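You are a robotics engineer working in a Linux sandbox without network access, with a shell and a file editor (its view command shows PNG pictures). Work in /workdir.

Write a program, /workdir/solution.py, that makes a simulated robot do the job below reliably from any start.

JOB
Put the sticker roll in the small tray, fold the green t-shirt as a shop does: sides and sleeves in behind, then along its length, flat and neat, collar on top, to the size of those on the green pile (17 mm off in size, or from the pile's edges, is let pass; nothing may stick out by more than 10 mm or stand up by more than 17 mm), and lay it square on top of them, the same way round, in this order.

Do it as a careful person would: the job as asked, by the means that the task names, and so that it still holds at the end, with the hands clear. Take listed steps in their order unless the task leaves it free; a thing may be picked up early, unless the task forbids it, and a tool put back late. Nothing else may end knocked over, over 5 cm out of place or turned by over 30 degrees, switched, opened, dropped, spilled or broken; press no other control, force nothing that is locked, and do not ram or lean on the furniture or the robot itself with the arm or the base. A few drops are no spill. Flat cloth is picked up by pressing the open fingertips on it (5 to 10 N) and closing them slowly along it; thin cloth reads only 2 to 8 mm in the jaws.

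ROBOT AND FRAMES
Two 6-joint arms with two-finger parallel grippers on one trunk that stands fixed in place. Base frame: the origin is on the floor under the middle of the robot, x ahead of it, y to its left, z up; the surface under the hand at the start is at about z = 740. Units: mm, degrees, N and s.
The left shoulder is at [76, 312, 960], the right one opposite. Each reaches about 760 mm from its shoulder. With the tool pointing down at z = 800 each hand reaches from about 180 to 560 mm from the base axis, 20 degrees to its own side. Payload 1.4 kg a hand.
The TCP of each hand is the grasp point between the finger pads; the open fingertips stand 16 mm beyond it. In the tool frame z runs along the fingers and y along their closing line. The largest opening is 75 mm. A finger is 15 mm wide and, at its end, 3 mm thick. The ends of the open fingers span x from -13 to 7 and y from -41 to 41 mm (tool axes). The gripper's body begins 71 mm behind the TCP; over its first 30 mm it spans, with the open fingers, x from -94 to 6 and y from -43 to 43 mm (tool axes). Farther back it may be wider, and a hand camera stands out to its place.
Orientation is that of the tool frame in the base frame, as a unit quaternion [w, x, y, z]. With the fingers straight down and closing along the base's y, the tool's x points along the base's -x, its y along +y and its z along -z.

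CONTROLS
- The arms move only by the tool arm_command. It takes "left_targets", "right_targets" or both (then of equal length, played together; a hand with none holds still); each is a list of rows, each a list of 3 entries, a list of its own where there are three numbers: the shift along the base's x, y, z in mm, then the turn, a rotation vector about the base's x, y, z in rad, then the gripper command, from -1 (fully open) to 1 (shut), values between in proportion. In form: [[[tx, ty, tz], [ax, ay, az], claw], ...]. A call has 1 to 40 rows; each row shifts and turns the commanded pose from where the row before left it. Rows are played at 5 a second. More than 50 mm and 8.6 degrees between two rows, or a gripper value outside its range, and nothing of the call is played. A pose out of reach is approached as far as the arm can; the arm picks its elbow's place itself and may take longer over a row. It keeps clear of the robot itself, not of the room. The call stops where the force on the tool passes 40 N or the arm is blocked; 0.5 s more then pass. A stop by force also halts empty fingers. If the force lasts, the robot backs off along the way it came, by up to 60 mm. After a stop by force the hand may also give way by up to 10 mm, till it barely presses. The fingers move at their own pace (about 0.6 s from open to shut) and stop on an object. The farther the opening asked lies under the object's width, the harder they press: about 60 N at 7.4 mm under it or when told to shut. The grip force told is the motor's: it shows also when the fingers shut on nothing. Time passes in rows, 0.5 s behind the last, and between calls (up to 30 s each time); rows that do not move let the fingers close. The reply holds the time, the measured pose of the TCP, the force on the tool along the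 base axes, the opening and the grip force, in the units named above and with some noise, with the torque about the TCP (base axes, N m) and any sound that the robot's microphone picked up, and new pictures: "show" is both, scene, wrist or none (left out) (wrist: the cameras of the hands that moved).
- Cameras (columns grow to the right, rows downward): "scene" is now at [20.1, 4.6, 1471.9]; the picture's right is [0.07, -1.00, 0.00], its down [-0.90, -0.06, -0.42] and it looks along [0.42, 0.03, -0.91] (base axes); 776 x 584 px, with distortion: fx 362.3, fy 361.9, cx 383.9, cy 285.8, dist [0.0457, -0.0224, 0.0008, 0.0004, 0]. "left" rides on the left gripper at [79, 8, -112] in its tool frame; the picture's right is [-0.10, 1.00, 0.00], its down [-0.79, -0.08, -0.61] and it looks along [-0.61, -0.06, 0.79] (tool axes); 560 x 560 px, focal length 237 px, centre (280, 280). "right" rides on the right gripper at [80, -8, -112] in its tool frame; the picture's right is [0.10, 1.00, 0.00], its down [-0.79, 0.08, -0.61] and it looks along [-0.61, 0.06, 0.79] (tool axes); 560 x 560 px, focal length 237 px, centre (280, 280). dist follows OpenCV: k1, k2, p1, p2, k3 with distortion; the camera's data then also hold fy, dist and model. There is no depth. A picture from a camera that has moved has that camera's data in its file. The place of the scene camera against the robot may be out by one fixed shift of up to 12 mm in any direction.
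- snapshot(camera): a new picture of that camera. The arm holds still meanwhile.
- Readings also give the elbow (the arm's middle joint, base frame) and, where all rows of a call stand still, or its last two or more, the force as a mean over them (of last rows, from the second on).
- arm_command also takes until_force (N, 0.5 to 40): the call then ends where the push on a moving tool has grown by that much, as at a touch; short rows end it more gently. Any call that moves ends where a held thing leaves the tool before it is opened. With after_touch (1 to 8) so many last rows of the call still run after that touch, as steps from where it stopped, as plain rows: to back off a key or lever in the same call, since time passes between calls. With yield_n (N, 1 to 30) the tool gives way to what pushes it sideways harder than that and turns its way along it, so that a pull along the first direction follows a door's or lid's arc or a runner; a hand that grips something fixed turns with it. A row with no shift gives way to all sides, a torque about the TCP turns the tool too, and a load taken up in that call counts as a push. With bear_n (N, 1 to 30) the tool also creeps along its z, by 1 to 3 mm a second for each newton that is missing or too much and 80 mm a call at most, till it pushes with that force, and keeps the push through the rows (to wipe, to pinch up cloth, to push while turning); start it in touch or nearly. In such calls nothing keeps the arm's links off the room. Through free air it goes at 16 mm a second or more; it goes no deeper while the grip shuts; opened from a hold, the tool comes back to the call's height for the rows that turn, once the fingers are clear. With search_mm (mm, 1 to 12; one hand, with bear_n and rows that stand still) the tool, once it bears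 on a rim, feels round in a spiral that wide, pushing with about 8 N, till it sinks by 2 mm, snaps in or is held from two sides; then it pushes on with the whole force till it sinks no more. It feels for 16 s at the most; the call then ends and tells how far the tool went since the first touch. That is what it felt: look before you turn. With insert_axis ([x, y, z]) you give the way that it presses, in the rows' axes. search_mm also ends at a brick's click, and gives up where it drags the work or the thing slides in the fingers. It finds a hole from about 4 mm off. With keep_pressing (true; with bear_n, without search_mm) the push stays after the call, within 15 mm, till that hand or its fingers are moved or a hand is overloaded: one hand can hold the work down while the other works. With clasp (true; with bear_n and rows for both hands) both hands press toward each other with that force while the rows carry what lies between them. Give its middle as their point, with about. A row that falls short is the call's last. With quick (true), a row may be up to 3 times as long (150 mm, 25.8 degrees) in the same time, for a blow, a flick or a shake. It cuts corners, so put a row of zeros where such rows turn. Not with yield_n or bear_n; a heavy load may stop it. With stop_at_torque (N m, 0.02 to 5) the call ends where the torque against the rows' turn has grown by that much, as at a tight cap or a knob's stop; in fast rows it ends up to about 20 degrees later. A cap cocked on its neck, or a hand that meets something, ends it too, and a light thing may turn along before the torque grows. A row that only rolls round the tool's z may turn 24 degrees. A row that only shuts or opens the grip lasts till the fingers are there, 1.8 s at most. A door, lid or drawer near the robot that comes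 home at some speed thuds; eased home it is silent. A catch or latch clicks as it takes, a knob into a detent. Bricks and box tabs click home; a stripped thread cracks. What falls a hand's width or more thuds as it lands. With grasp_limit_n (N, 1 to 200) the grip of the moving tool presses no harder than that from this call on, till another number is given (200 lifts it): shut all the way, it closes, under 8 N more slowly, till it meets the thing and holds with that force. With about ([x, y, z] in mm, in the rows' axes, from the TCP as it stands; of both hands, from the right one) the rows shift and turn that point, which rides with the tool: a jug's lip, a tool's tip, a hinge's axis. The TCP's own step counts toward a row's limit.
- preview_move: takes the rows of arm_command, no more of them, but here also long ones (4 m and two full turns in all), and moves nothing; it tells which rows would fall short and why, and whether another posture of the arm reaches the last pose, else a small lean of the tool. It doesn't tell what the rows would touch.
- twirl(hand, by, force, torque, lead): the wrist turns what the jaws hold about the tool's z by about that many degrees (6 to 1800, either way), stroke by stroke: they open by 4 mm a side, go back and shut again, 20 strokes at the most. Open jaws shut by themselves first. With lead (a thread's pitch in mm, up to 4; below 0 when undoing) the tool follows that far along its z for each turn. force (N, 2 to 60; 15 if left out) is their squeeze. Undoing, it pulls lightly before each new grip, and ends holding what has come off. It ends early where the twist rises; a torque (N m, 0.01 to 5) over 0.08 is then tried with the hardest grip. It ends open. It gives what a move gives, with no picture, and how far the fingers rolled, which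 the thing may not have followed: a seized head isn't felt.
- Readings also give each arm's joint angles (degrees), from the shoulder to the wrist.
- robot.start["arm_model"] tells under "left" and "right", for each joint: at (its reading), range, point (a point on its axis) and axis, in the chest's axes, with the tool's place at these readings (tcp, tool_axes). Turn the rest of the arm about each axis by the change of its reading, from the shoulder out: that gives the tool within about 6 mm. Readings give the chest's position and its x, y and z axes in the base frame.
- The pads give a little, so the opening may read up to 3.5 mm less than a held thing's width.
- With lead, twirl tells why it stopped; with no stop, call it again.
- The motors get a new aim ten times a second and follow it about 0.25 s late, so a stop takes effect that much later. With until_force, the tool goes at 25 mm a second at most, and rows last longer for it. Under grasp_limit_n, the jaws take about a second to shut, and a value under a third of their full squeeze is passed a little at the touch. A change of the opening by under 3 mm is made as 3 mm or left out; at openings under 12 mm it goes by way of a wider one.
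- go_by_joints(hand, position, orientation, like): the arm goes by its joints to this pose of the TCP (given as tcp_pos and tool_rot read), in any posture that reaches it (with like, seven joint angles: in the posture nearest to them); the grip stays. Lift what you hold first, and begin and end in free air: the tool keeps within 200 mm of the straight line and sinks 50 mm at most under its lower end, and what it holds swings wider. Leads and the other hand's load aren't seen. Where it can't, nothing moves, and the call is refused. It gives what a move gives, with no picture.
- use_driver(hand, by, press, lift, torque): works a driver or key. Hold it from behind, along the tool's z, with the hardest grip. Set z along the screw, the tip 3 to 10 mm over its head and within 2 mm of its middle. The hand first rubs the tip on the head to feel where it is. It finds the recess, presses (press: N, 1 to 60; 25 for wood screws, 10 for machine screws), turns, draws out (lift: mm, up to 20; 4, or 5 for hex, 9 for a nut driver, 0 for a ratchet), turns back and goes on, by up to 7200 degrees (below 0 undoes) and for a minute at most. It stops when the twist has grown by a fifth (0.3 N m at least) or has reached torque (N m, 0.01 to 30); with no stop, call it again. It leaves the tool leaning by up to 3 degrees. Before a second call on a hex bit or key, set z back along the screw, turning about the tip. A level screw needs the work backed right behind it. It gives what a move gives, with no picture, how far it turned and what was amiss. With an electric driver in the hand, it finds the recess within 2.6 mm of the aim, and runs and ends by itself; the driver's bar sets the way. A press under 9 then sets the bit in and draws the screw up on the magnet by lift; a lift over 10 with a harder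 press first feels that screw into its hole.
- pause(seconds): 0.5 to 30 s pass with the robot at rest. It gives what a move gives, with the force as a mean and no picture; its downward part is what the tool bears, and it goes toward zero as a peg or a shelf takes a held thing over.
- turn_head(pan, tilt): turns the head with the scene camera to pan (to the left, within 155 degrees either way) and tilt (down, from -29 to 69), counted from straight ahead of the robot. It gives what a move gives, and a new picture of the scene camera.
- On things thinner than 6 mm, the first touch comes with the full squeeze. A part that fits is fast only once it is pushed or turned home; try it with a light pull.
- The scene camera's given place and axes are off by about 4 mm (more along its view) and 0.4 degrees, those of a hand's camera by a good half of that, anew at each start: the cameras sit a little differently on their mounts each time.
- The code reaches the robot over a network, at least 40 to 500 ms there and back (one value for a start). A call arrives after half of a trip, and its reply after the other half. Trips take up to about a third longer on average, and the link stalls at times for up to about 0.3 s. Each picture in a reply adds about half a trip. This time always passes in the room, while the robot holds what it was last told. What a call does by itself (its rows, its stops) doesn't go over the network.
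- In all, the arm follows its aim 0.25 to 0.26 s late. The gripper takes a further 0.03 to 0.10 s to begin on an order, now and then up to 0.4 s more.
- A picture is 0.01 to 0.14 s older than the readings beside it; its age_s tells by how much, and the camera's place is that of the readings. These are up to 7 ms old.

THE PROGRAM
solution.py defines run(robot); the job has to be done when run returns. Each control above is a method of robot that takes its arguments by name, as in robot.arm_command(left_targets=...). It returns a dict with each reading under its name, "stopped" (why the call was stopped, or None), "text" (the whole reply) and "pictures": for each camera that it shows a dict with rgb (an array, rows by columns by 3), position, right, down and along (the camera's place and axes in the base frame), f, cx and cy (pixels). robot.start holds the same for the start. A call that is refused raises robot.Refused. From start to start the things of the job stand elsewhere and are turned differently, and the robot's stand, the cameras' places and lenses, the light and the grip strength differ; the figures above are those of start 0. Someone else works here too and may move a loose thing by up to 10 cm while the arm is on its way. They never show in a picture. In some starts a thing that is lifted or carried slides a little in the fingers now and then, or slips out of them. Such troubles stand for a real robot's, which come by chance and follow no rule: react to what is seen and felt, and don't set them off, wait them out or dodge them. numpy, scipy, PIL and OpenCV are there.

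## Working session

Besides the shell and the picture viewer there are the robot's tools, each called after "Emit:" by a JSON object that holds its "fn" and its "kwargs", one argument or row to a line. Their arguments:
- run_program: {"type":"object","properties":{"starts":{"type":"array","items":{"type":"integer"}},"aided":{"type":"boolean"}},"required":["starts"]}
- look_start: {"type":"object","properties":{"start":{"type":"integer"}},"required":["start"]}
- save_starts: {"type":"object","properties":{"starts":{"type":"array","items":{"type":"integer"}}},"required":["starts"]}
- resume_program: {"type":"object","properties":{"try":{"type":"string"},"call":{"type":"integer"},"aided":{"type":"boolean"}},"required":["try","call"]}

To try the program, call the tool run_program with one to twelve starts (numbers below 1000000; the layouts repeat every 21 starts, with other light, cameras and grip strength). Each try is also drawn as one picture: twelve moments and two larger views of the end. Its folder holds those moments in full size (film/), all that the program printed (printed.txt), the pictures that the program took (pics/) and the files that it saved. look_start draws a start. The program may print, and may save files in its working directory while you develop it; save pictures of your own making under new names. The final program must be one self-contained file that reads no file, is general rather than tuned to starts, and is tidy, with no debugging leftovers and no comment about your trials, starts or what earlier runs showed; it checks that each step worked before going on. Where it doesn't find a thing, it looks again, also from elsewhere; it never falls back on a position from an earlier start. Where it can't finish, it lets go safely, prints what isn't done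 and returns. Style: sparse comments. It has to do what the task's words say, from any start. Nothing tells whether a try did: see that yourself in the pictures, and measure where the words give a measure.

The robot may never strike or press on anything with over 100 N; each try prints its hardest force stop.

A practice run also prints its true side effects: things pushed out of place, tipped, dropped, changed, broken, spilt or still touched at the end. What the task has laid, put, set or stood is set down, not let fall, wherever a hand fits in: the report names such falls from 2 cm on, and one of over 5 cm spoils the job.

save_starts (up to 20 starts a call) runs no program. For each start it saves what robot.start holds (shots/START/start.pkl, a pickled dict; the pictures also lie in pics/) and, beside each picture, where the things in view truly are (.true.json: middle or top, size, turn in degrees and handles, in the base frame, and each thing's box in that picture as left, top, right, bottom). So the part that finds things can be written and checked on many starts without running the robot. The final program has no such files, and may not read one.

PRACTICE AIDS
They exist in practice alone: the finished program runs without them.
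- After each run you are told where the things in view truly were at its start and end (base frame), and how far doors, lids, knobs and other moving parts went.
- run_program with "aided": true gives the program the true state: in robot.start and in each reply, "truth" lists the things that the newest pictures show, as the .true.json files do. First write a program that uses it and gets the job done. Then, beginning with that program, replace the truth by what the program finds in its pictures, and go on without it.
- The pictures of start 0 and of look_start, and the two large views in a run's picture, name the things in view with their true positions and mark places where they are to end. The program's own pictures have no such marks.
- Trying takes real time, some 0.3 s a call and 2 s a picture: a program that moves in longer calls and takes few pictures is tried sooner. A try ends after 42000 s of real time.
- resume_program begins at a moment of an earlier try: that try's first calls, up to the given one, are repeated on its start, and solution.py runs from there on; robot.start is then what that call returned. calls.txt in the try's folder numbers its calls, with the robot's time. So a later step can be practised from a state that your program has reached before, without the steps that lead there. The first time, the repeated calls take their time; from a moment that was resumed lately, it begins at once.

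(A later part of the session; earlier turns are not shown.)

```bash
cd /workdir && ls && wc -l src/* && cat mk.sh && cat src/a_geo.py src/dbg.py
```

```text
__pycache__
cal.pkl
cal.py
cal.txt
coll.pkl
crop.py
e1.py
e2.py
e3.py
fake.py
hang.py
hc.py
layouts.pkl
lib.py
mk.sh
mont.py
off.py
om.py
pics
pk.py
prev_s.pkl
reg.pkl
runs
shots
sm.sh
solution.py
src
src_v1
src_v2
src_v3
src_v4
src_v5
start0
sum.py
t1.py
t10.py
t11.py
t12.py
t13.py
t14.py
t15.py
t16.py
t17.py
t18.py
t19.py
t2.py
t20.py
t21.py
t22.py
t23.py
t24.py
t25.py
t26.py
t27.py
t28.py
t29.py
t3.py
t30.py
t31.py
t32.py
t33.py
t4.py
t5.py
t6.py
t7.py
t8.py
t9.py
views.sh
vis.py
wc.py
  207 src/a_geo.py
  339 src/b_see.py
  191 src/c_bot.py
  144 src/c_roll.py
  252 src/d_cloth.py
  112 src/dbg.py
   57 src/x1.py
   20 src/x2.py
   49 src/x3.py
 1371 total
#!/bin/bash
cd /workdir/src; cat a_geo.py dbg.py b_see.py c_bot.py c_roll.py d_cloth.py "$@" > /workdir/solution.py && python3 -m py_compile /workdir/solution.py
import math
import re

import cv2
import numpy as np
from scipy import ndimage as ndi
from scipy.optimize import least_squares
from scipy.spatial.transform import Rotation

SIDES = ('left', 'right')
UP = np.array([0.0, 0.0, 1.0])
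TABLE = 740.0
CLOTH = TABLE + 3
TIP = 16.0
PILE_LENGTH, PILE_WIDTH = 229.0, 189.0
SHOULDER = {'left': np.array([60.0, 300.0, 960.0]), 'right': np.array([60.0, -300.0, 960.0])}
FRICTION = np.radians([0.28, 0.62, 0.57, 0.45, 0.43, 0.37])


class Failed(Exception):
    pass


# ---------------------------------------------------------------- geometry

def vec(*a):
    return np.array(a, float)


def unit(v):
    return np.asarray(v, float) / np.linalg.norm(v)


def at(p, z):
    return vec(p[0], p[1], z)


def way(deg):
    return vec(np.cos(np.radians(deg)), np.sin(np.radians(deg)), 0)


def heading(v):
    return float(np.degrees(np.arctan2(v[1], v[0])))


def wrap(deg, period=360.0):
    return (deg + period / 2) % period - period / 2


def spin(rotvec):
    return cv2.Rodrigues(np.asarray(rotvec, float))[0]


def tool(towards, pitch=0.0, roll=0.0):
    """Fingers down, camera side at heading `towards`. Pitch leans the wrist to the camera side,
    roll tips the hand about that heading."""
    x = way(towards)
    down = np.stack([x, np.cross(-UP, x), -UP], 1)
    return spin(x * np.radians(roll)) @ down @ spin([0, -np.radians(pitch), 0])


def turn_between(R, R0):
    return cv2.Rodrigues(R @ R0.T)[0].ravel()


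def as_read(tip, R, error):
    return tip - error[:3], spin(-error[3:]) @ R


# Balls that stand for fingers, gripper, wrist, forearm and camera.
RADII = vec(20, 32, 40, 42, 38, 40, 41, 38, 55, 42, 42, 42, 42, 18)


def arm_shape(side, tip, R):
    """Room left to each limit of the arm, about in degrees, and the middles of its balls."""
    x, z = R[:, 0], R[:, 2]
    wrist = tip - 44 * x - (166.3 + TIP) * z
    w = wrist - SHOULDER[side]
    r = math.hypot(w[0], w[1])
    e, n = vec(w[0] / r, w[1] / r, 0), vec(-w[1] / r, w[0] / r, 0)
    pitch = math.atan2(z @ e, -z[2])
    f, o = e * math.sin(pitch) - UP * math.cos(pitch), e * math.cos(pitch) + UP * math.sin(pitch)
    roll = math.atan2(o @ R[:, 1], -o @ x)
    r, h = r - 74 * math.sin(pitch) - 20, w[2] + 74 * math.cos(pitch)
    span = math.hypot(r, h)
    bend = math.acos(max(-1, min(1, (span ** 2 - 264.0 ** 2 - 252.2 ** 2) / (2 * 264.0 * 252.2))))
    shoulder = math.atan2(r, h) - math.atan2(252.2 * math.sin(bend), 264.0 + 252.2 * math.cos(bend))
    room = vec((514 - span) / 1.5, 158 - math.degrees(bend), 88 - abs(166.2 - math.degrees(pitch + shoulder + bend)),
               75 - abs(math.degrees(math.asin(z @ n))), 120 - abs(math.degrees(roll)), 85 - abs(heading(e)))
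    knuckle, back = wrist - 74 * f, -(e * math.sin(shoulder + bend) + UP * math.cos(shoulder + bend))
    balls = [wrist + 42 * x + 165 * z, wrist + 30 * x + 122 * z, wrist + 22 * x + 82 * z, wrist - 22 * x + 82 * z, wrist + 38 * z,
             wrist, wrist + 61 * o + 5 * f, wrist + 55 * o - 40 * f, knuckle, *(knuckle + d * back for d in (60, 120, 180, 240)),
             wrist + 123 * x + 54 * z]
    return room, np.array(balls)


def joint_motions(side, tip, R):
    """Shift and turn of the fingertips for one radian of each joint."""
    balls = arm_shape(side, tip, R)[1]
    wrist, knuckle = balls[5], balls[8]
    e = unit(at(wrist - SHOULDER[side], 0))
    n = np.cross(UP, e)
    joints = [(UP, SHOULDER[side]), (n, SHOULDER[side] + 20 * e), (n, knuckle + 252.2 * unit(balls[9] - knuckle)),
              (n, knuckle), (np.cross(n, unit(wrist - knuckle)), wrist), (R[:, 2], wrist)]
    return np.array([np.r_[np.cross(axis, tip - p), axis] for axis, p in joints]).T


def give(side, tip, R, force):
    """Shift and turn by which the soft joints give way when the fingertips press down with this force."""
    J = joint_motions(side, tip, R)
    torque = J[2] * force / 1000
    return J @ (np.repeat([0.011, 0.06], 3) * np.sign(torque) * np.maximum(np.abs(torque) - 0.3, 0))


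class Calibration:
    """Estimates, from the hand cameras' views, how the fingertips truly lie against their readings:
    an offset at each joint and camera mount, and a shift, turn and scale of the scene camera's map."""

    def __init__(self):
        arm = [1.5, 1.5, 1.5, 2, 2, 2] + [2] * 3 + [0.3] * 3
        self.normal = np.diag(1 / vec(*arm, *arm, 8, 8, 3, 0.4, 0.8, 0.3, 0.3) ** 2)
        self.evidence = np.zeros(31)
        self.state = np.zeros(31)

    def design(self, side, tip, R, mount):
        A, i, lever = np.zeros((6, 31)), 12 * SIDES.index(side), tip - vec(420, -50, TABLE)
        A[:, i:i + 6] = np.radians(joint_motions(side, tip, R))
        if mount:
            A[:3, i + 6:i + 9], A[3:, i + 9:i + 12] = R, np.radians(R)
        A[:3, 24:27], A[:3, 28] = np.eye(3), lever / 100
        A[:, [27, 29, 30]] = np.radians([np.r_[np.cross(axis, lever), axis] for axis in (UP, way(0), way(90))]).T
        return A

    def error(self, side, tip, R, mount=False):
        return self.design(side, tip, R, mount) @ self.state

    def add(self, side, tip, R, M, y, mount=True):
        """Takes in equations M @ error = y of unit spread."""
        A = M @ self.design(side, tip, R, mount)
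        slack = np.diag(np.repeat([1.5, np.radians(0.4)], 3) ** 2)
        weighted = A.T @ np.linalg.inv(np.eye(len(M)) + M @ slack @ M.T)
        self.normal += weighted @ A
        self.evidence += weighted @ y
        self.state = np.linalg.solve(self.normal, self.evidence)


def shortfalls(poses, errors, blocks, spare):
    """How far the poses come short of room at the joints, the table, the blocks on it, the robot's own deck and each other."""
    short, both = [], []
    for side, (tip, R) in poses.items():
        room, c = arm_shape(side, *as_read(tip, R, errors[side]))
        deck = np.hypot(np.maximum(c[:, 0] - 168, 0), np.maximum(c[:, 2] - 862, 0)) - RADII
        above = (c[:, 2] + errors[side][2] - RADII - TABLE)[2:]
        short += [spare - room, spare - deck / 1.5, (10 + spare - above) / 2]
        true = tip + (c - tip + errors[side][:3]) @ spin(errors[side][3:]).T
        both.append([c, true])
        for top, u, length, width in blocks:
            d = true[2:] - top
            outside = np.maximum([np.abs(d @ u) - length / 2, np.abs(d @ np.cross(UP, u)) - width / 2, d[:, 2]], 0)
            short.append(spare + 2 - (np.linalg.norm(outside, axis=0) - RADII[2:]) / 1.5)
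    if len(both) == 2:
        gaps = np.min([np.linalg.norm(a[:, None] - b, axis=2) for a, b in zip(*both)], 0) - RADII[:, None] - RADII
        short.append(spare + 2 - gaps[1:].ravel() / 1.5)
    return np.maximum(np.concatenate(short), 0)


def fit_hands(tips, wanted, errors, blocks, before=None, level=False, spare=8.0, firm=1.0):
    """Orientations near the wanted ones that the arms can take, and what is still lacking.
    With level, the two fingertips of a hand stay at one height; firm weighs the turns about the tool's axes."""
    sides = list(tips)
    before = before or wanted

    def poses(x):
        return {s: (tips[s], spin(np.radians(x[3 * i:3 * i + 3])) @ before[s]) for i, s in enumerate(sides)}

    def cost(x):
        p = poses(x - 100)
        off = [firm * np.degrees(turn_between(p[s][1], wanted[s]) @ wanted[s]) for s in sides]
        return np.concatenate(off + [0.3 * (x - 100), 8 * shortfalls(p, errors, blocks, spare), [1000 * level * p[s][1][2, 1] for s in sides]])

    best = poses(least_squares(cost, np.full(3 * len(sides), 100.0), diff_step=1e-4, ftol=1e-3, max_nfev=30).x - 100)
    return best, shortfalls(best, errors, blocks, 0).max()


def project(cam, P):
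    d = np.asarray(P, np.float32) - np.float32(cam['position'])
    z = np.maximum(d @ np.float32(cam['along']), 1.0)
    x, y = d @ np.float32(cam['right']) / z, d @ np.float32(cam['down']) / z
    if cam.get('dist') is not None:
        k1, k2, p1, p2, k3 = map(float, cam['dist'])
        r = np.minimum(x * x + y * y, 2.5)
        s = 1 + r * (k1 + r * (k2 + r * k3))
        x, y = x * s + 2 * p1 * x * y + p2 * (r + 2 * x * x), y * s + p1 * (r + 2 * y * y) + 2 * p2 * x * y
    return np.stack([cam['f'] * x + cam['cx'], cam.get('fy', cam['f']) * y + cam['cy']], -1).astype(np.float32)


def rays(cam, uv):
    uv = np.asarray(uv, float).reshape(-1, 1, 2)
    K = np.array([[cam['f'], 0, cam['cx']], [0, cam.get('fy', cam['f']), cam['cy']], [0, 0, 1]], float)
    dist = np.zeros(5) if cam.get('dist') is None else np.asarray(cam['dist'], float)
    xy = cv2.undistortPoints(uv, K, dist).reshape(-1, 2)
    return xy[:, :1] * cam['right'] + xy[:, 1:] * cam['down'] + cam['along']


def onto(origin, directions, z):
    return origin + directions * ((z - origin[2]) / np.minimum(directions[:, 2], -1e-3))[:, None]


import time as _time, pickle as _pickle
_T0 = _time.time()
_LOG = open('log.txt', 'w')


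def dbg(*a):
    print(*a, file=_LOG, flush=True)


def dbg_state(arms, rows, options):
    r = arms.now
    arms.calls = getattr(arms, 'calls', 0) + 1
    dbg(' t%.1f w%.0f n%d' % (r['time_s'], _time.time() - _T0, len(next(iter(rows.values())))), *['%s %s F%s w%.1f' % (s[0].upper(), arms.pose(s)[0].round().astype(int).tolist(), np.round(r.get(s + '_mean force', r[s + '_contact_force'])).astype(int).tolist(), r[s + '_gripper_width']) for s in rows], dbg_lean({s: arms.pose(s) for s in rows}), r['stopped'] or '', [l[:150] for l in r['text'].split('\n') if 'short' in l or 'sound' in l or 'heard' in l] or '')


def dbg_truth(arms, tag):
    for t in arms.now.get('truth', []):
        if t['name'] == 'green t-shirt':
            dbg('TRUTH', tag, 'top', t['top_z'], 'c', t['centre'], 'own', np.array(t['own_corners']).astype(int).tolist(), 'neck', t['neck'], 'corners', np.array(t['corners'])[:, :2].astype(int).tolist())


def dbg_pic(name, cam):
    if 'rgb' in cam:
        cv2.imwrite(name + '.png', cam['rgb'][:, :, ::-1])
        import json
        json.dump({k: np.asarray(v).tolist() for k, v in cam.items() if k != 'rgb'}, open(name + '.json', 'w'))


def dbg_pics(arms, name, cams=('left', 'right', 'scene')):
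    for c in cams:
        dbg_pic(name + '_' + c, arms.now['pictures'].get(c) or arms.picture(c))

_LAYOUTS = [[449, 51], [427, -12], [405, 5], [415, 85], [439, 47], [435, 8], [444, 15], [416, 119], [455, 59], [422, -74], [417, 49], [438, -67], [437, 29], [421, 31], [487, -137], [447, 44], [419, 39], [438, 66], [412, 42], [427, 90]]


def dbg_layout(robot):
    for t in robot.start.get('truth', []):
        if t['name'] == 'green t-shirt':
            return int(np.argmin(np.linalg.norm(np.array(_LAYOUTS) - t['centre'][:2], axis=1)))
    return -1



def dbg_strip(arms, sh, tag):
    I = lambda a: np.round(a).astype(int).tolist()
    extra = ''
    for t in arms.robot.snapshot(camera='scene').get('truth', arms.now.get('truth', [])):
        if t['name'] == 'green t-shirt':
            extra = 'own %s neck %s top %s' % ([I(sh.local(c)) for c in t['own_corners']], I(sh.local(t['neck'])), t['top_z'])
    dbg('STRIP', tag, 'at', I(sh.point(225, 0)[:2]), round(heading(sh.u)), [I([sh.edge_at(s, -1), sh.edge_at(s, 1)]) for s in (30, 120, 210, 300, 380)], 'spot', I(sh.local(sh.spot)), 'len', round(sh.length), extra)


def dbg_end(arms):
    I = lambda a: np.round(a).astype(int).tolist()
    T = arms.robot.snapshot(camera='scene').get('truth', arms.now.get('truth', []))
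    piles = [t for t in T if t['name'].startswith('folded')]
    if not piles:
        return dbg('END no truth')
    p = max(piles, key=lambda t: t['centre'][2])
    h = wrap(p['yaw'] + 90)
    loc = lambda c: I([(at(c, 0) - at(p['centre'], 0)) @ way(h), (at(c, 0) - at(p['centre'], 0)) @ way(h + 90)])
    for t in T:
        if t['name'] == 'green t-shirt':
            dbg('END top', t['top_z'], sorted([loc(c) for c in t['corners']], key=lambda c: (c[0] > 0, c[1])), 'own', [loc(c) for c in t['own_corners']], 'neck', loc(t['neck']), 'centre', loc(t['centre']), 'size', t.get('size'))
            dbg('RAW', t)


def dbg_lean(poses):
    return [(s[0], round(heading(R[:, 0])), round(np.degrees(np.arcsin(-R[2, 0]))), round(np.degrees(np.arcsin(R[2, 1])))) for s, (_, R) in poses.items()]


def dbg_fake(shirt, x, y, half):
    import copy
    f = copy.copy(shirt)
    f.origin, f.u, f.v = vec(x, y, 0), way(8), way(98)
    f.half = half
    f.edge_at = lambda s, sign, reach=12: sign * half
    f.top_at = lambda t: 428
    return f

TAG = ['']


def dbg_sides(arms, pile):
    m = pile.middle
    arms.travel({'right': (at(m - 150 * pile.v, 900), tool(heading(-pile.v), 30))}, opening=75)
    arms.move({'right': (at(m - 150 * pile.v, 790), tool(heading(-pile.v), 45))}, show='wrist', rest=1)
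    dbg_pics(arms, 'side', ['right'])
    arms.park(['right'])
    arms.travel({'left': (at(m + 170 * pile.v - 60 * pile.u, 900), tool(heading(pile.v) + 20, 30))}, opening=75)
    arms.move({'left': (at(m + 160 * pile.v - 60 * pile.u, 790), tool(heading(pile.v) + 20, 45))}, show='wrist', rest=1)
    dbg_pics(arms, 'side', ['left'])
    arms.park(['left'])


def dbg_off(poses, wanted):
    off = {s[0]: np.degrees(R.T @ turn_between(R, wanted[s])).round().astype(int).tolist() for s, (_, R) in poses.items()}
    if TAG[0] == 'd' and max(max(map(abs, o)) for o in off.values()) > 2:
        dbg('    off', off, [p.round().astype(int).tolist() for p, _ in poses.values()])


def dbg_packet(arms, pile, tag):
    I = lambda a: np.round(a).astype(int).tolist()
    loc = lambda c: I([(at(c, 0) - at(pile.middle, 0)) @ pile.u, (at(c, 0) - at(pile.middle, 0)) @ pile.v])
    for t in arms.now.get('truth', []):
        if t['name'] == 'green t-shirt':
            dbg('PACK', tag, 'top', t['top_z'], sorted([loc(c) for c in t['corners']], key=lambda c: (c[0] > 0, c[1])), 'own', [loc(c) for c in t['own_corners']], 'neck', loc(t['neck']))


def dbg_roll(arms, tag):
    dbg('RT', tag, [(t['name'][:7], t['centre'], t['tilt']) for t in arms.now.get('truth', []) if t['name'] in ('sticker roll', 'small tray')])
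```

```bash
cd /workdir && cat src/b_see.py
```

```text
# ---------------------------------------------------------------- seeing

GRID = vec(120, -760)
GRID_SHAPE = (760, 1420)


def top_view(cam, z, corner=GRID, shape=GRID_SHAPE):
    """The picture as it falls on the level plane at z, 1 mm a pixel; rows are x, columns y."""
    P = np.empty((*shape, 3), np.float32)
    P[..., 0] = corner[0] + np.arange(shape[0])[:, None]
    P[..., 1] = corner[1] + np.arange(shape[1])
    P[..., 2] = z
    uv = project(cam, P)
    return cv2.remap(np.ascontiguousarray(cam['rgb']), uv[..., 0], uv[..., 1], cv2.INTER_CUBIC)


def disc(r):
    return cv2.getStructuringElement(cv2.MORPH_ELLIPSE, (2 * r + 1, 2 * r + 1))


def grow(mask, r):
    op = cv2.dilate if r > 0 else cv2.erode
    return op(mask.astype(np.uint8), disc(abs(r))).astype(bool)


def opened(mask, r):
    return grow(grow(mask, -r), r)


def filled(mask):
    out = np.zeros(mask.shape, np.uint8)
    cv2.drawContours(out, cv2.findContours(mask.astype(np.uint8), cv2.RETR_EXTERNAL, cv2.CHAIN_APPROX_NONE)[0], -1, 1, -1)
    return out.astype(bool)


def hull(mask):
    return cv2.fillConvexPoly(np.zeros(mask.shape, np.uint8), cv2.convexHull(cv2.findNonZero(mask.astype(np.uint8))), 1).astype(bool)


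def blobs(mask, least):
    n, labels, stats, _ = cv2.connectedComponentsWithStats(mask.astype(np.uint8), connectivity=4)
    order = sorted(range(1, n), key=lambda i: -stats[i, cv2.CC_STAT_AREA])
    return [labels == i for i in order if stats[i, cv2.CC_STAT_AREA] >= least]


def points(mask):
    return np.argwhere(mask) + GRID


def outline(mask):
    return points(mask & ~grow(mask, -1))


class Colours:
    def __init__(self, rgb, blur=0.7):
        r, g, b = cv2.split(cv2.GaussianBlur(rgb.astype(np.float32), (0, 0), blur))
        self.light = (r + g + b) / 3
        self.hue = (g - r) / (g + r + 20)
        self.green = (self.hue > 0.09) & (g > 1.04 * b)
        self.wood = (self.hue < -0.075) & (r > 1.25 * b) & (g < 0.84 * r)
        self.gold = (g - b) * ((g > 0.8 * r) & (r > 0.85 * g))
        self.blue = (b > 1.17 * r + 5) & (b > g)

    def cloth(self):
        """Green cloth, its edge taken half way between its colour and the table's."""
        core = opened(self.green, 2)
        if core.sum() < 200:
            return core
        around = grow(core, 12) & self.wood
        outside = np.median(self.hue[around]) if around.any() else -0.15
        return grow(core, 3) & (self.hue > (np.median(self.hue[core]) + outside) / 2) & (core | grow(self.wood, 6))


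class Layout:
    """The green things on the table, from a picture of the scene camera."""

    def __init__(self, cam, z=CLOTH):
        self.cam = cam
        self.z = z
        self.rgb = top_view(cam, z)
        self.colours = Colours(self.rgb, 1.0)
        green = filled(self.colours.cloth())
        near_wood = grow(opened(self.colours.wood, 3), 8)
        self.parts = []
        for core in blobs(opened(green, 8), 12000):
            part = green & grow(core, 14)
            if (near_wood & part & ~grow(part, -1)).sum() > 250:
                self.parts.append(part)

    def nearest(self, p):
        if not self.parts:
            raise Failed('no green cloth is in view')
        return min(self.parts, key=lambda m: np.linalg.norm(points(m)[::20].mean(0) - p[:2]))

    def table(self):
        """Distance field of the table's top."""
        top = grow(grow(self.colours.wood | self.colours.green, 5), -5)
        return distance_field(filled(blobs(opened(top, 10), 0)[0]))

    def emblem(self, part):
        """Middle of the yellow spot on the chest, if it shows."""
        gold = self.colours.gold * grow(hull(part), -10) * ~grow(self.colours.wood, 3)
        smooth = cv2.GaussianBlur(gold, (0, 0), 7)
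        dbg('  emblem %.0f' % smooth.max())
        if smooth.max() < 24:
            return None
        return points(grow(smooth > 0.9 * smooth.max(), 18) & (gold > 0.6 * smooth.max())).mean(0)


def distance_field(mask):
    m = mask.astype(np.uint8)
    d = cv2.distanceTransform(1 - m, cv2.DIST_L2, 5) - cv2.distanceTransform(m, cv2.DIST_L2, 5)
    return cv2.GaussianBlur(d - 0.5 * np.sign(d), (0, 0), 1.5)


def sample(field, P):
    return ndi.map_coordinates(field, (P[:, :2] - GRID).T, output=float, order=1, mode='nearest')


def cloth_edge(cam):
    """Pixels where green cloth borders on the table."""
    c = Colours(cam['rgb'])
    cloth = c.cloth()
    edge = cloth & ~grow(cloth, -1) & grow(opened(c.wood, 2), 4)
    edge[:3], edge[-3:], edge[:, :3], edge[:, -3:] = False, False, False, False
    v, u = np.nonzero(edge)
    gv, gu = np.gradient(cv2.GaussianBlur(cloth.astype(np.float32), (0, 0), 1.5))
    n = np.stack([gu[v, u], gv[v, u]], 1)
    return np.stack([u, v], 1) - 0.5 * n / (np.linalg.norm(n, axis=1, keepdims=True) + 1e-9)


def moved(cam, pivot, x):
    R = spin(x[3:])
    return dict(cam, position=pivot + x[:3] + R @ (cam['position'] - pivot), **{k: R @ cam[k] for k in ('right', 'down', 'along')})


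def fit_outline(cam, pivot, guess, field, z, thick):
    """The hand's error that lays its camera's cloth edges on the known outline, as equations M @ error = y."""
    uv = cloth_edge(cam)
    view = rays(cam, uv[::max(1, len(uv) // 900)]) if len(uv) > 100 else None
    scale = np.repeat([10.0, np.radians(3)], 3)

    def ground(x):
        eye = moved(cam, pivot, x)['position']
        P = onto(eye, view @ spin(x[3:]).T, z)
        return P, P - eye

    x = np.array(guess, float)
    for gate in (28, 12, 5) if view is not None else ():
        P, sight = ground(x)
        far = np.linalg.norm(sight, axis=1)
        use = (np.abs(sample(field, P)) < gate * np.maximum(1, far / 300)) & (far < 480)
        if thick:
            # Seen across the cloth, a thick edge hides the table behind it.
            use &= sample(field, P + 4 * sight / -sight[:, 2:]) - sample(field, P) < 1.5
        if use.sum() < 80:
            return None
        weight = 1 / np.maximum(1, (far[use] / 220) ** 2)
        fit = least_squares(lambda y: np.r_[sample(field, ground((y - 10) * scale)[0][use]) * weight, 0.5 * gate * (y - 10 - guess / scale)],
                            x / scale + 10, diff_step=1e-3, loss='cauchy', f_scale=gate / 4, max_nfev=20)
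        x = (fit.x - 10) * scale
    if view is None:
        return None
    misfit = np.median(np.abs(fit.fun[:-6]))
    dbg('  outline', x[:3].round(1), np.degrees(x[3:]).round(1), 'step', (x - guess)[:3].round(1), 'n', use.sum(), 'misfit %.2f' % misfit)
    if misfit > 1.5 or np.abs((x - guess) / scale).max() > 3.2:
        return None
    M = np.linalg.qr(fit.jac[:-6] / scale, mode='r') / (20 if thick else 5)
    return M, M @ x


class Print:
    """The print on a shirt, as the scene camera sees it on the plane at z."""

    def __init__(self, cam, part, z):
        red = top_view(cam, z)[..., 0].astype(np.float32)
        inner = grow(part, -12)
        ink = inner & (red > np.median(red[inner]) + 50)
        if ink.sum() < 300:
            raise Failed('the print on a shirt does not show')
        near = grow(ink, 14) & inner
        cells = np.argwhere(near)
        (i0, j0), (i1, j1) = cells.min(0), cells.max(0) + 1
        self.patch = np.where(near, red, np.median(red[inner]))[i0:i1, j0:j1].astype(np.float32)
        self.corner = GRID + (i0, j0)
        self.middle = at(points(ink).mean(0), z)

    def offset(self, cam, reach):
        """How far from its known place the print appears in this picture, if it shows."""
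        shape = np.add(self.patch.shape, 2 * reach)
        red = top_view(cam, self.middle[2], self.corner - reach, shape)[..., 0].astype(np.float32)
        score = cv2.matchTemplate(red, self.patch, cv2.TM_CCOEFF_NORMED)
        best = np.unravel_index(score.argmax(), score.shape)
        dbg('  print', np.subtract(best, reach), 'score %.2f' % score.max())
        if score.max() < 0.7:
            return None
        return at(np.subtract(ndi.center_of_mass(np.maximum(score - score.max() + 0.05, 0)), reach), 0)

    def fit(self, cam, pivot, guess, sigma):
        """The line of sight to the print, as equations M @ error = y."""
        cam = moved(cam, pivot, guess)
        offset = self.offset(cam, 35)
        if offset is None:
            return None
        sight = unit(self.middle - cam['position'])
        across = (np.eye(3) - np.outer(sight, sight)) / sigma
        M = across @ np.c_[np.eye(3), np.cross(np.eye(3), self.middle - pivot).T]
        return M, M @ guess - across @ offset


def fit_line(s, t):
    """t = a + b s, without heed to strays."""
    keep = np.ones(len(s), bool)
    for _ in range(4):
        b, a = np.polyfit(s[keep], t[keep], 1)
        err = np.abs(t - a - b * s)
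        keep = err < max(1.5, 2.5 * np.median(err))
    return a, b


class Shirt:
    """Frame on the lying shirt: s runs from the hem to the collar, t across, to the left of that."""

    def __init__(self, layout, part, along=None):
        self.mask = part
        self.field, self.z = distance_field(part), layout.z
        self.print = Print(layout.cam, part, layout.z)
        edge = outline(part)
        self.spot = layout.emblem(part)
        if self.spot is None:
            raise Failed("the shirt's print does not show")
        middle = points(part)[::10].mean(0)
        angle = heading(self.spot - middle) if along is None else heading(along)
        # The hem and the sides of the lower body give the direction.
        lower = edge[(edge - middle) @ way(angle)[:2] < 20]
        tries = angle + np.arange(-25, 25, 0.5)
        angle = max(tries, key=lambda a: sum((np.bincount(((lower @ way(a + k)[:2] + 2000) / 3).astype(int)) ** 2).sum()
                                             for k in (0, 90)))
        for _ in range(2):
            self.u = way(angle)
            self.v = way(angle + 90)
            s, t = (edge - middle) @ self.u[:2], (edge - middle) @ self.v[:2]
            start, self.length = np.percentile(s, 2), s.max()
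            body = (s > start + 15) & (s < start + 0.5 * (self.length - start))
            mid = (t[body].min() + t[body].max()) / 2
            lines = [fit_line(s[body & half], t[body & half]) for half in (t < mid, t > mid)]
            angle += np.degrees(np.mean([b for _, b in lines]))
        hem = np.median(s[(s < start + 15) & (np.abs(t - mid) < 70)])
        centre = np.mean([a + b * hem for a, b in lines])
        self.origin = at(middle, 0) + self.u * hem + self.v * centre
        self.length -= hem
        self.s, self.t = s - hem, t - centre
        self.half = (lines[1][0] - lines[0][0] + (lines[1][1] - lines[0][1]) * (hem + 100)) / 2

    def point(self, s, t, z=CLOTH):
        return at(self.origin + self.u * s + self.v * t, z)

    def local(self, p):
        d = at(p, 0) - self.origin
        return d @ self.u, d @ self.v

    def edge_at(self, s, sign, reach=12):
        """t of the right (sign -1) or left (+1) edge at s."""
        t = self.t[np.abs(self.s - s) < reach] * sign
        return sign * np.median(t[t > t.max() - 12])

    def top_at(self, t):
        return self.s[np.abs(self.t - t) < 3].max()


class Stack:
    """The uppermost folded shirt of a pile: middle, direction of the collar, width and length."""

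    def __init__(self, cam, near, z):
        layout = Layout(cam, z)
        part = layout.nearest(near)
        self.whole = part
        light = layout.colours.light
        bright = part & (light > 0.76 * np.median(light[part & layout.colours.green]))
        self.mask = filled(blobs(opened(bright, 5), 5000)[0])
        self.print = Print(cam, self.mask, z)
        self.spot = layout.emblem(self.mask)
        if self.spot is None:
            raise Failed('the print on the pile does not show')
        white = points(grow(self.mask, -8) & (layout.colours.hue < 0.06))
        white = white[np.abs(np.linalg.norm(white - self.spot, axis=1) - 67) < 43]
        if len(white) < 300:
            raise Failed('the lettering on the pile does not show')
        edge = outline(self.mask)
        angle = heading(self.spot - white.mean(0))
        angle = max(angle + np.arange(-25, 25, 0.5), key=lambda a: sum(
            (np.bincount(((edge @ way(a + k)[:2] + 2000) / 5).astype(int)) ** 2).sum() for k in (0, 90)))
        middle = edge.mean(0)
        for _ in range(2):
            self.u, self.v = way(angle), way(angle + 90)
            s, t = (edge - middle) @ self.u[:2], (edge - middle) @ self.v[:2]
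            body = (s > s.min() + 25) & (s < s.max() - 50)
            sides = [fit_line(s[body & half], t[body & half]) for half in (t < 0, t > 0)]
            foot = (s < s.min() + 25) & (np.abs(t) < 65)
            fold = fit_line(t[foot], s[foot])
            angle += np.degrees(sides[0][1] + sides[1][1] - fold[1]) / 3
        self.width = sides[1][0] - sides[0][0]
        self.length = s.max() - fold[0]
        self.middle = at(middle, z) + self.u * ((s.max() + fold[0]) / 2 + 4) + self.v * ((sides[0][0] + sides[1][0]) / 2 + 2)

    def local(self, p):
        d = p[..., :2] - self.middle[:2]
        return d @ self.u[:2], d @ self.v[:2]


def skyline(s, t):
    """The farthest s for each millimetre of t from -150 to 150."""
    line = np.full(301, -200.0)
    np.maximum.at(line, np.clip(np.round(t).astype(int), -150, 150) + 150, s)
    return line


def collar_on(cam, pile, shirt):
    """Where the collar's end of the shirt that lies on the pile is, in the pile's frame."""
    chest = Layout(cam, pile.middle[2] + 24)
    spot = chest.emblem(chest.nearest(pile.middle))
    if spot is None:
        raise Failed("the shirt's print does not show on the pile")
    spot = pile.local(spot)
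    end = spot[0] + shirt.length - shirt.local(shirt.spot)[0]
    layout = Layout(cam, pile.middle[2] + 8)
    seen = skyline(*pile.local(points(layout.nearest(pile.middle))))
    under = skyline(*pile.local(onto(cam['position'], np.insert(points(pile.whole), 2, pile.middle[2], 1) - cam['position'], layout.z)))
    d = points(shirt.mask) - shirt.origin[:2]
    own = skyline(d @ shirt.u[:2] - shirt.length, d @ shirt.v[:2])[80:221]

    def misfit(place):
        s, t = place
        span = slice(80 + t, 221 + t)
        return np.minimum(np.abs(np.maximum(own + s - np.arange(-70, 71) * t / 200, under[span]) - seen[span]), 10).mean() + ((s - end) / 25) ** 2 + ((t - 1.4 * spot[1]) / 30) ** 2

    s, t = min(((end + s, t) for s in range(-20, 21, 2) for t in range(-70, 71, 2)), key=misfit)
    return vec((end - 8 + s) / 2, t)
```

```bash
cd /workdir && cat src/c_bot.py src/c_roll.py
```

```text
# ---------------------------------------------------------------- moving

def claw(mm):
    return float(np.clip(1 - mm / 37.5, -1, 1))


def trailing(side, lag, before, after, gain=1.0):
    """The angles by which friction keeps the joints behind their command after a move, and what that makes at the fingertips."""
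    J = joint_motions(side, *after)
    motion = np.linalg.lstsq(J, np.r_[after[0] - before[0], turn_between(after[1], before[1])], rcond=None)[0]
    lag = np.clip(lag + gain * motion, -FRICTION, FRICTION)
    return lag, J @ lag


def homeward(side, tip):
    """The orientation with the fingers down and the camera toward the shoulder."""
    return tool(heading(SHOULDER[side] - tip))


class Arms:
    """Moves the fingertips in the scene camera's frame, allowing for each arm's last measured error."""

    def __init__(self, robot):
        self.robot = robot
        self.now = robot.start
        self.grip = {s: 1.0 if self.now[s + '_gripper_force'] > 20 else claw(self.width(s)) for s in SIDES}
        self.calibration = Calibration()
        self.blocks = {}
        self.aim = {s: self.read(s) for s in SIDES}
        self.lag = {s: np.zeros(6) for s in SIDES}

    def width(self, side):
        return self.now[side + '_gripper_width']

    def read(self, side):
        w, x, y, z = self.now[side + '_tool_rot']
        R = Rotation.from_quat([x, y, z, w]).as_matrix()
        return np.array(self.now[side + '_tcp_pos']) + TIP * R[:, 2], R

    def pose(self, side):
        tip, R = self.read(side)
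        error = self.calibration.error(side, tip, R)
        return tip + error[:3], spin(error[3:]) @ R

    def camera(self, side):
        """The hand camera's newest picture, with its true place."""
        tip, R = self.read(side)
        return moved(self.now['pictures'].get(side) or self.picture(side), tip, self.calibration.error(side, tip, R, True))

    def fit(self, tips, wanted, before=None, **options):
        errors = {s: self.calibration.error(s, tips[s], (before or wanted)[s]) for s in tips}
        return fit_hands(tips, wanted, errors, self.blocks.values(), before, **options)

    def ground(self, p, margin):
        """Height of the tallest thing within this margin of the place."""
        return max([TABLE] + [top[2] for top, u, length, width in self.blocks.values()
                              if abs((p - top) @ u) < length / 2 + margin and abs((p - top) @ np.cross(UP, u)) < width / 2 + margin])

    def play(self, rows, **options):
        """Plays the rows and tells how many of them were completed."""
        count = len(next(iter(rows.values())))
        show = options.pop('show', None)
        for i in range(0, count, 40):
            extra = {'show': show} if show and i + 40 >= count else {}
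            self.now = self.robot.arm_command(**{s + '_targets': r[i:i + 40] for s, r in rows.items()}, **options, **extra)
            cut = self.now['stopped'] or ''.join(re.findall(r'out of reach.*', self.now['text']))
            for s, part in rows.items():
                for shift, turn, self.grip[s] in part[i:i + 40]:
                    tip, R = self.aim[s]
                    self.aim[s] = tip + shift + TIP * (spin(turn) @ R - R)[:, 2], spin(turn) @ R
                    self.lag[s] = trailing(s, self.lag[s], (tip, R), self.aim[s])[0]
                if cut:
                    self.lag[s] = np.zeros(6)
                    self.recall(s)
            if cut:
                dbg_state(self, rows, options)
                return i + int((re.findall(r'row (\d+)', cut) or [1])[0]) - 1
        dbg_state(self, rows, options)
        return count

    def recall(self, side):
        """Reckons the commanded pose from the reading, where the robot has changed it by itself."""
        seen = self.read(side)
        self.aim[side] = as_read(*seen, -joint_motions(side, *seen) @ self.lag[side])

    def rows(self, route, step, turn, opening):
        """Rows through the poses of the route, and the number of rows up to each pose."""
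        state, lag, reached, ends = dict(self.aim), dict(self.lag), {s: self.read(s) for s in SIDES}, []
        rows = {s: [] for s in route[0]}
        for poses in route:
            legs = {}
            for s, pose in poses.items():
                goal = as_read(*pose, self.calibration.error(s, *pose))
                lag[s], lead = trailing(s, lag[s], reached[s], goal, 4)
                (tip0, R0), (tip, R) = state[s], as_read(*goal, -lead)
                state[s], reached[s] = (tip, R), goal
                legs[s] = tip - TIP * R[:, 2] - tip0 + TIP * R0[:, 2], turn_between(R, R0)
            n = int(max(max(np.linalg.norm(d) / step, np.degrees(np.linalg.norm(r)) / turn) for d, r in legs.values())) + 1
            for s, (d, r) in legs.items():
                rows[s] += [[(d / n).tolist(), (r / n).tolist(), self.grip[s] if opening is None else claw(opening)]] * n
            ends.append(len(rows[s]))
        return rows, ends

    def carry(self, stations, step=45.0, turn=8.0, opening=None, level=False, rest=0, **options):
        """stations: for each one the fingertips' places and the orientations wanted there."""
        for spare in (8, 13, 19, 26):
            before, route = {s: self.pose(s)[1] for s in stations[0][0]}, []
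            for tips, wanted in stations:
                poses, lack = self.fit(tips, wanted, before, level=level, spare=spare)
                if lack > 0:
                    dbg('  lack %.1f' % lack, spare, {s: t.round() for s, t in tips.items()})
                dbg_off(poses, wanted)
                before = {s: R for s, (_, R) in poses.items()}
                route.append(poses)
            rows, ends = self.rows(route, step, turn, opening)
            preview = self.robot.preview_move(**{s + '_targets': r[:40] for s, r in rows.items()})['text']
            if spare < 26 and 'fall short' in preview:
                dbg('  preview', spare, preview[:260])
                continue
            rows = {s: r + [[[0, 0, 0], [0, 0, 0], r[-1][2]]] * rest for s, r in rows.items()}
            done = self.play(rows, **options)
            dbg('    miss', [(self.pose(s)[0] - p).round().astype(int).tolist() for s, (p, _) in route[-1].items()])
            if done >= ends[-1] or 'until_force' in options:
                return
            if 'force' in (self.now['stopped'] or ''):
                raise Failed('a hand met something on its way')
            stations = [station for station, end in zip(stations, ends) if end > done]
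        raise Failed('a place is out of reach')

    def move(self, poses, **options):
        self.carry([({s: p for s, (p, _) in poses.items()}, {s: R for s, (_, R) in poses.items()})], **options)

    def travel(self, poses, **options):
        """Through free air, the wrists turning the way that their joints allow."""
        legs = {}
        for s, (tip, R) in poses.items():
            tip0, R0 = self.pose(s)
            legs[s] = tip0, tip, turn_between(homeward(s, tip0).T @ R0, np.eye(3)), turn_between(homeward(s, tip).T @ R, np.eye(3))
        n = int(max(max(np.linalg.norm(b - a) / 88, np.degrees(np.linalg.norm(q - p)) / 22) for a, b, p, q in legs.values())) + 1
        stations = []
        for f in np.arange(1, n + 1) / n:
            tips = {s: a + (b - a) * f for s, (a, b, _, _) in legs.items()}
            stations.append((tips, {s: homeward(s, tips[s]) @ spin(p + (q - p) * f) for s, (_, _, p, q) in legs.items()}))
        self.carry(stations, **options)

    def nudge(self, motions, openings, **options):
        """Moves the command of each hand by a shift of its fingertips and a turn, in one row for each opening."""
        rows = {}
        for s, m in motions.items():
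            m = np.r_[m, 0, 0, 0][:6] / len(openings)
            shift = m[:3] - TIP * np.cross(m[3:], self.read(s)[1][:, 2])
            rows[s] = [[shift.tolist(), m[3:].tolist(), claw(mm)] for mm in openings]
        self.play(rows, **options)

    def fingers(self, sides, openings, **options):
        self.nudge({s: np.zeros(3) for s in sides}, openings, **options)

    def picture(self, camera):
        return self.robot.snapshot(camera=camera)['pictures'][camera]

    def locate(self, side, measure):
        """Improves the calibration by what the hand's camera shows; tells whether the landmark was seen."""
        tip, R = self.read(side)
        found = measure(self.now['pictures'].get(side) or self.picture(side), tip, self.calibration.error(side, tip, R, True))
        if found:
            self.calibration.add(side, tip, R, *found)
        return bool(found)

    def touched(self, side, z):
        """Improves the calibration by the known height of what the fingertips bear on."""
        tip, R = self.read(side)
        for _ in range(3):
            self.calibration.add(side, tip, R, np.eye(6)[2:3], vec(z - tip[2]), False)

    def park(self, sides=SIDES):
        goal = {s: vec(230, 520 * np.sign(SHOULDER[s][1]), 930) for s in sides}
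        sides = [s for s in sides if np.linalg.norm(self.pose(s)[0] - goal[s]) > 40]
        if not sides:
            return
        now = {s: self.pose(s) for s in sides}
        if any(tip[2] < 860 for tip, _ in now.values()):
            self.move({s: (at(tip + 40 * unit(at(SHOULDER[s] - tip, 0)) * (tip[0] > 420), max(tip[2], 880)), R) for s, (tip, R) in now.items()})
        if len(now) == 2 and np.linalg.norm(now['left'][0] - now['right'][0]) < 300:
            self.move({s: (self.pose(s)[0] + way(90) * 90 * np.sign(SHOULDER[s][1]), self.pose(s)[1]) for s in sides})
        self.travel({s: (goal[s], tool(180 + 10 * np.sign(goal[s][1]))) for s in sides})

    def overview(self):
        self.park()
        return self.picture('scene')


# ---------------------------------------------------------------- the roll

ROLL_HEIGHT, TRAY_SIDE, TRAY_RIM, TRAY_FLOOR = 28.0, 110.0, TABLE + 22, TABLE + 4


def window(near, reach):
    return (GRID, GRID_SHAPE) if near is None else (near[:2] - reach, (2 * reach, 2 * reach))


def find_roll(cam, near=None):
    """Place of the roll, whose top is a yellow ring round a dark hole; None if it does not show."""
    corner, shape = window(near, 170)
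    r, g, b = cv2.split(top_view(cam, TABLE + 1 + ROLL_HEIGHT, corner, shape).astype(np.float32))
    yellow = np.maximum(np.minimum(r, 1.4 * g - 0.4 * r) - b, 0)
    radius = np.hypot(*np.mgrid[-38:39, -38:39])
    bands = [np.float32((radius >= a) & (radius < b)) for a, b in ((0, 8), (15, 23), (31, 38))]
    hole, ring, around = (cv2.filter2D(yellow, -1, band / band.sum()) for band in bands)
    score = (ring - np.maximum(hole, around)) / (ring + 50)
    best = np.unravel_index(score.argmax(), shape)
    dbg('  roll score %.2f' % score[best], ring[best].round(), hole[best].round(), around[best].round())
    if score[best] < 0.24:
        return None
    dark = np.argwhere(yellow < (ring[best] + hole[best]) / 2)
    return at(corner + dark[np.linalg.norm(dark - best, axis=1) < 18].mean(0), TABLE)


def find_tray(cam, near=None):
    """Middle of the tray's floor; None if the whole tray does not show."""
    corner, shape = window(near, 210)
    colours = Colours(top_view(cam, (TABLE + TRAY_RIM) / 2, corner, shape), 1.5)
    for part in map(hull, blobs(opened(colours.blue, 2), 3500)):
        middle, size, _ = cv2.minAreaRect(np.argwhere(part).astype(np.float32))
        on_table = colours.wood[grow(part, 16) & ~grow(part, 7)].mean()
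        dbg('  tray', np.round(size), part.sum(), round(on_table, 2))
        if min(size) > TRAY_SIDE - 10 and max(size) < TRAY_SIDE + 55 and on_table > (0.6 if near is None else 0.3):
            return at(corner + middle, TRAY_FLOOR)
    return None


def take_roll(arms, side, place, lean, cloth):
    """Grips the roll across, steering by the hand's camera; gives the fingertips' place from its foot, in tool axes."""
    def over(height, **options):
        R = tool(heading(SHOULDER[side] - place), lean)
        arms.move({side: (place + height * UP + R @ vec(3, 0, 9), R)}, level=True, rest=1, **options)

    arms.travel({side: (place + 130 * UP, tool(heading(SHOULDER[side] - place), lean))}, opening=75, rest=1, show='wrist')
    arms.locate(side, lambda *view: fit_outline(*view, distance_field(cloth), CLOTH, False))
    for look in range(5):
        dbg_pics(arms, 'r_look%d' % look, [side])
        seen = find_roll(arms.camera(side), place)
        if seen is None:
            raise Failed('the hand does not see the roll')
        off, place = np.linalg.norm(seen - place), seen
        dbg('ROLL', side, place.round(), round(off))
        if look and off < 12:
            break
        over(70, show='wrist')
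    else:
        raise Failed('the roll does not stay in its place')
    over(52)
    over(20, step=14, show='wrist')
    dbg_pics(arms, 'r_at', [side])
    arms.fingers([side], [0], grasp_limit_n=20)
    dbg_roll(arms, 'grip')
    if not 42 < arms.width(side) < 58:
        raise Failed('the fingers missed the roll')
    tip, R = arms.pose(side)
    return (tip - place) @ R


def bring_roll(arms, side, held, goal, lean, **options):
    """Carries the roll level to above the goal."""
    tip, R = arms.pose(side)
    start = tip - R @ held
    stations = []
    for f in np.linspace(0, 1, int(np.linalg.norm(goal - start) / 60) + 2):
        p = start + (goal - start) * f
        R = tool(heading(SHOULDER[side] - p), lean)
        stations.append(({side: at(p, max(TRAY_RIM, arms.ground(p, 95)) + 18) + R @ held}, {side: R}))
    arms.carry(stations, step=32, level=True, **options)
    dbg_roll(arms, 'brought')
    if arms.width(side) < 35:
        raise Failed('the roll slipped out of the fingers')


def set_roll(arms, side, held, goal):
    R = arms.pose(side)[1]
    arms.move({side: (goal - 3 * UP + R @ held, R)}, step=11, level=True, rest=1, show='wrist')
    dbg_pics(arms, 'r_set', [side])
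    dbg_roll(arms, 'set')


def stow_roll(arms):
    """Puts the roll in the tray; where no hand reaches both, one passes it on by way of the table's middle."""
    for _ in range(7):
        scene = Scene(arms)
        if np.linalg.norm((scene.roll - scene.tray)[:2]) < 36:
            return scene
        reach = {s: np.linalg.norm((np.array([scene.roll, scene.tray]) - SHOULDER[s])[:, :2], axis=1) for s in SIDES}
        side = min(SIDES, key=lambda s: reach[s].max())
        direct = reach[side].max() < 720 and (reach[side][0] < 620 or reach[side][0] == min(r[0] for r in reach.values()))
        if direct:
            goal = scene.tray
        else:
            side = min(SIDES, key=lambda s: reach[s][0])
            goal = at(min(points(grow(scene.cloth, -50))[::7], key=lambda p: np.hypot(p[0] - 440, p[1] - 40)), CLOTH)
        lean = float(np.interp(max(reach[side][0], np.linalg.norm((goal - SHOULDER[side])[:2])), (460, 600, 720), (0, 28, 50)))
        try:
            held = take_roll(arms, side, scene.roll, lean, scene.cloth)
            if direct:
                for back in (70, 0):
                    bring_roll(arms, side, held, goal + back * unit(at(SHOULDER[side] - goal, 0)), lean, rest=1, show='both')
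                    dbg_pics(arms, 'r_tray%d' % back, [side, 'scene'])
                    seen = find_tray(arms.camera(side), goal)
                    dbg('TRAY', goal.round(), seen if seen is None else seen.round())
                    if seen is not None and np.linalg.norm(seen - goal) > 25:
                        goal = seen
            else:
                bring_roll(arms, side, held, goal, lean)
            set_roll(arms, side, held, goal)
        except Failed as e:
            print(f'Trying again: {e}.')
        arms.fingers([side], [70], grasp_limit_n=200)
        tip, R = arms.pose(side)
        arms.move({side: (tip + 70 * UP, R)}, step=25)
    raise Failed('the roll could not be brought into the tray')


class Scene:
    """All the things of the job before the folding, from the scene camera with the arms aside."""

    def __init__(self, arms):
        self.cam = arms.overview()
        dbg_pic('map0', self.cam)
        layout = Layout(self.cam)
        self.layout, self.cloth = layout, layout.parts[0]
        self.pile = Stack(self.cam, points(layout.parts[1]).mean(0), 778)
        self.table = layout.table()
        self.roll, self.tray = find_roll(self.cam), find_tray(self.cam)
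        dbg('SCENE', self.roll, self.tray, self.pile.middle)
        arms.blocks['pile'] = at(self.pile.middle, 782), self.pile.u, PILE_LENGTH, PILE_WIDTH
        arms.blocks['tray'] = at(self.tray, TRAY_FLOOR + ROLL_HEIGHT), way(0), TRAY_SIDE, TRAY_SIDE
```

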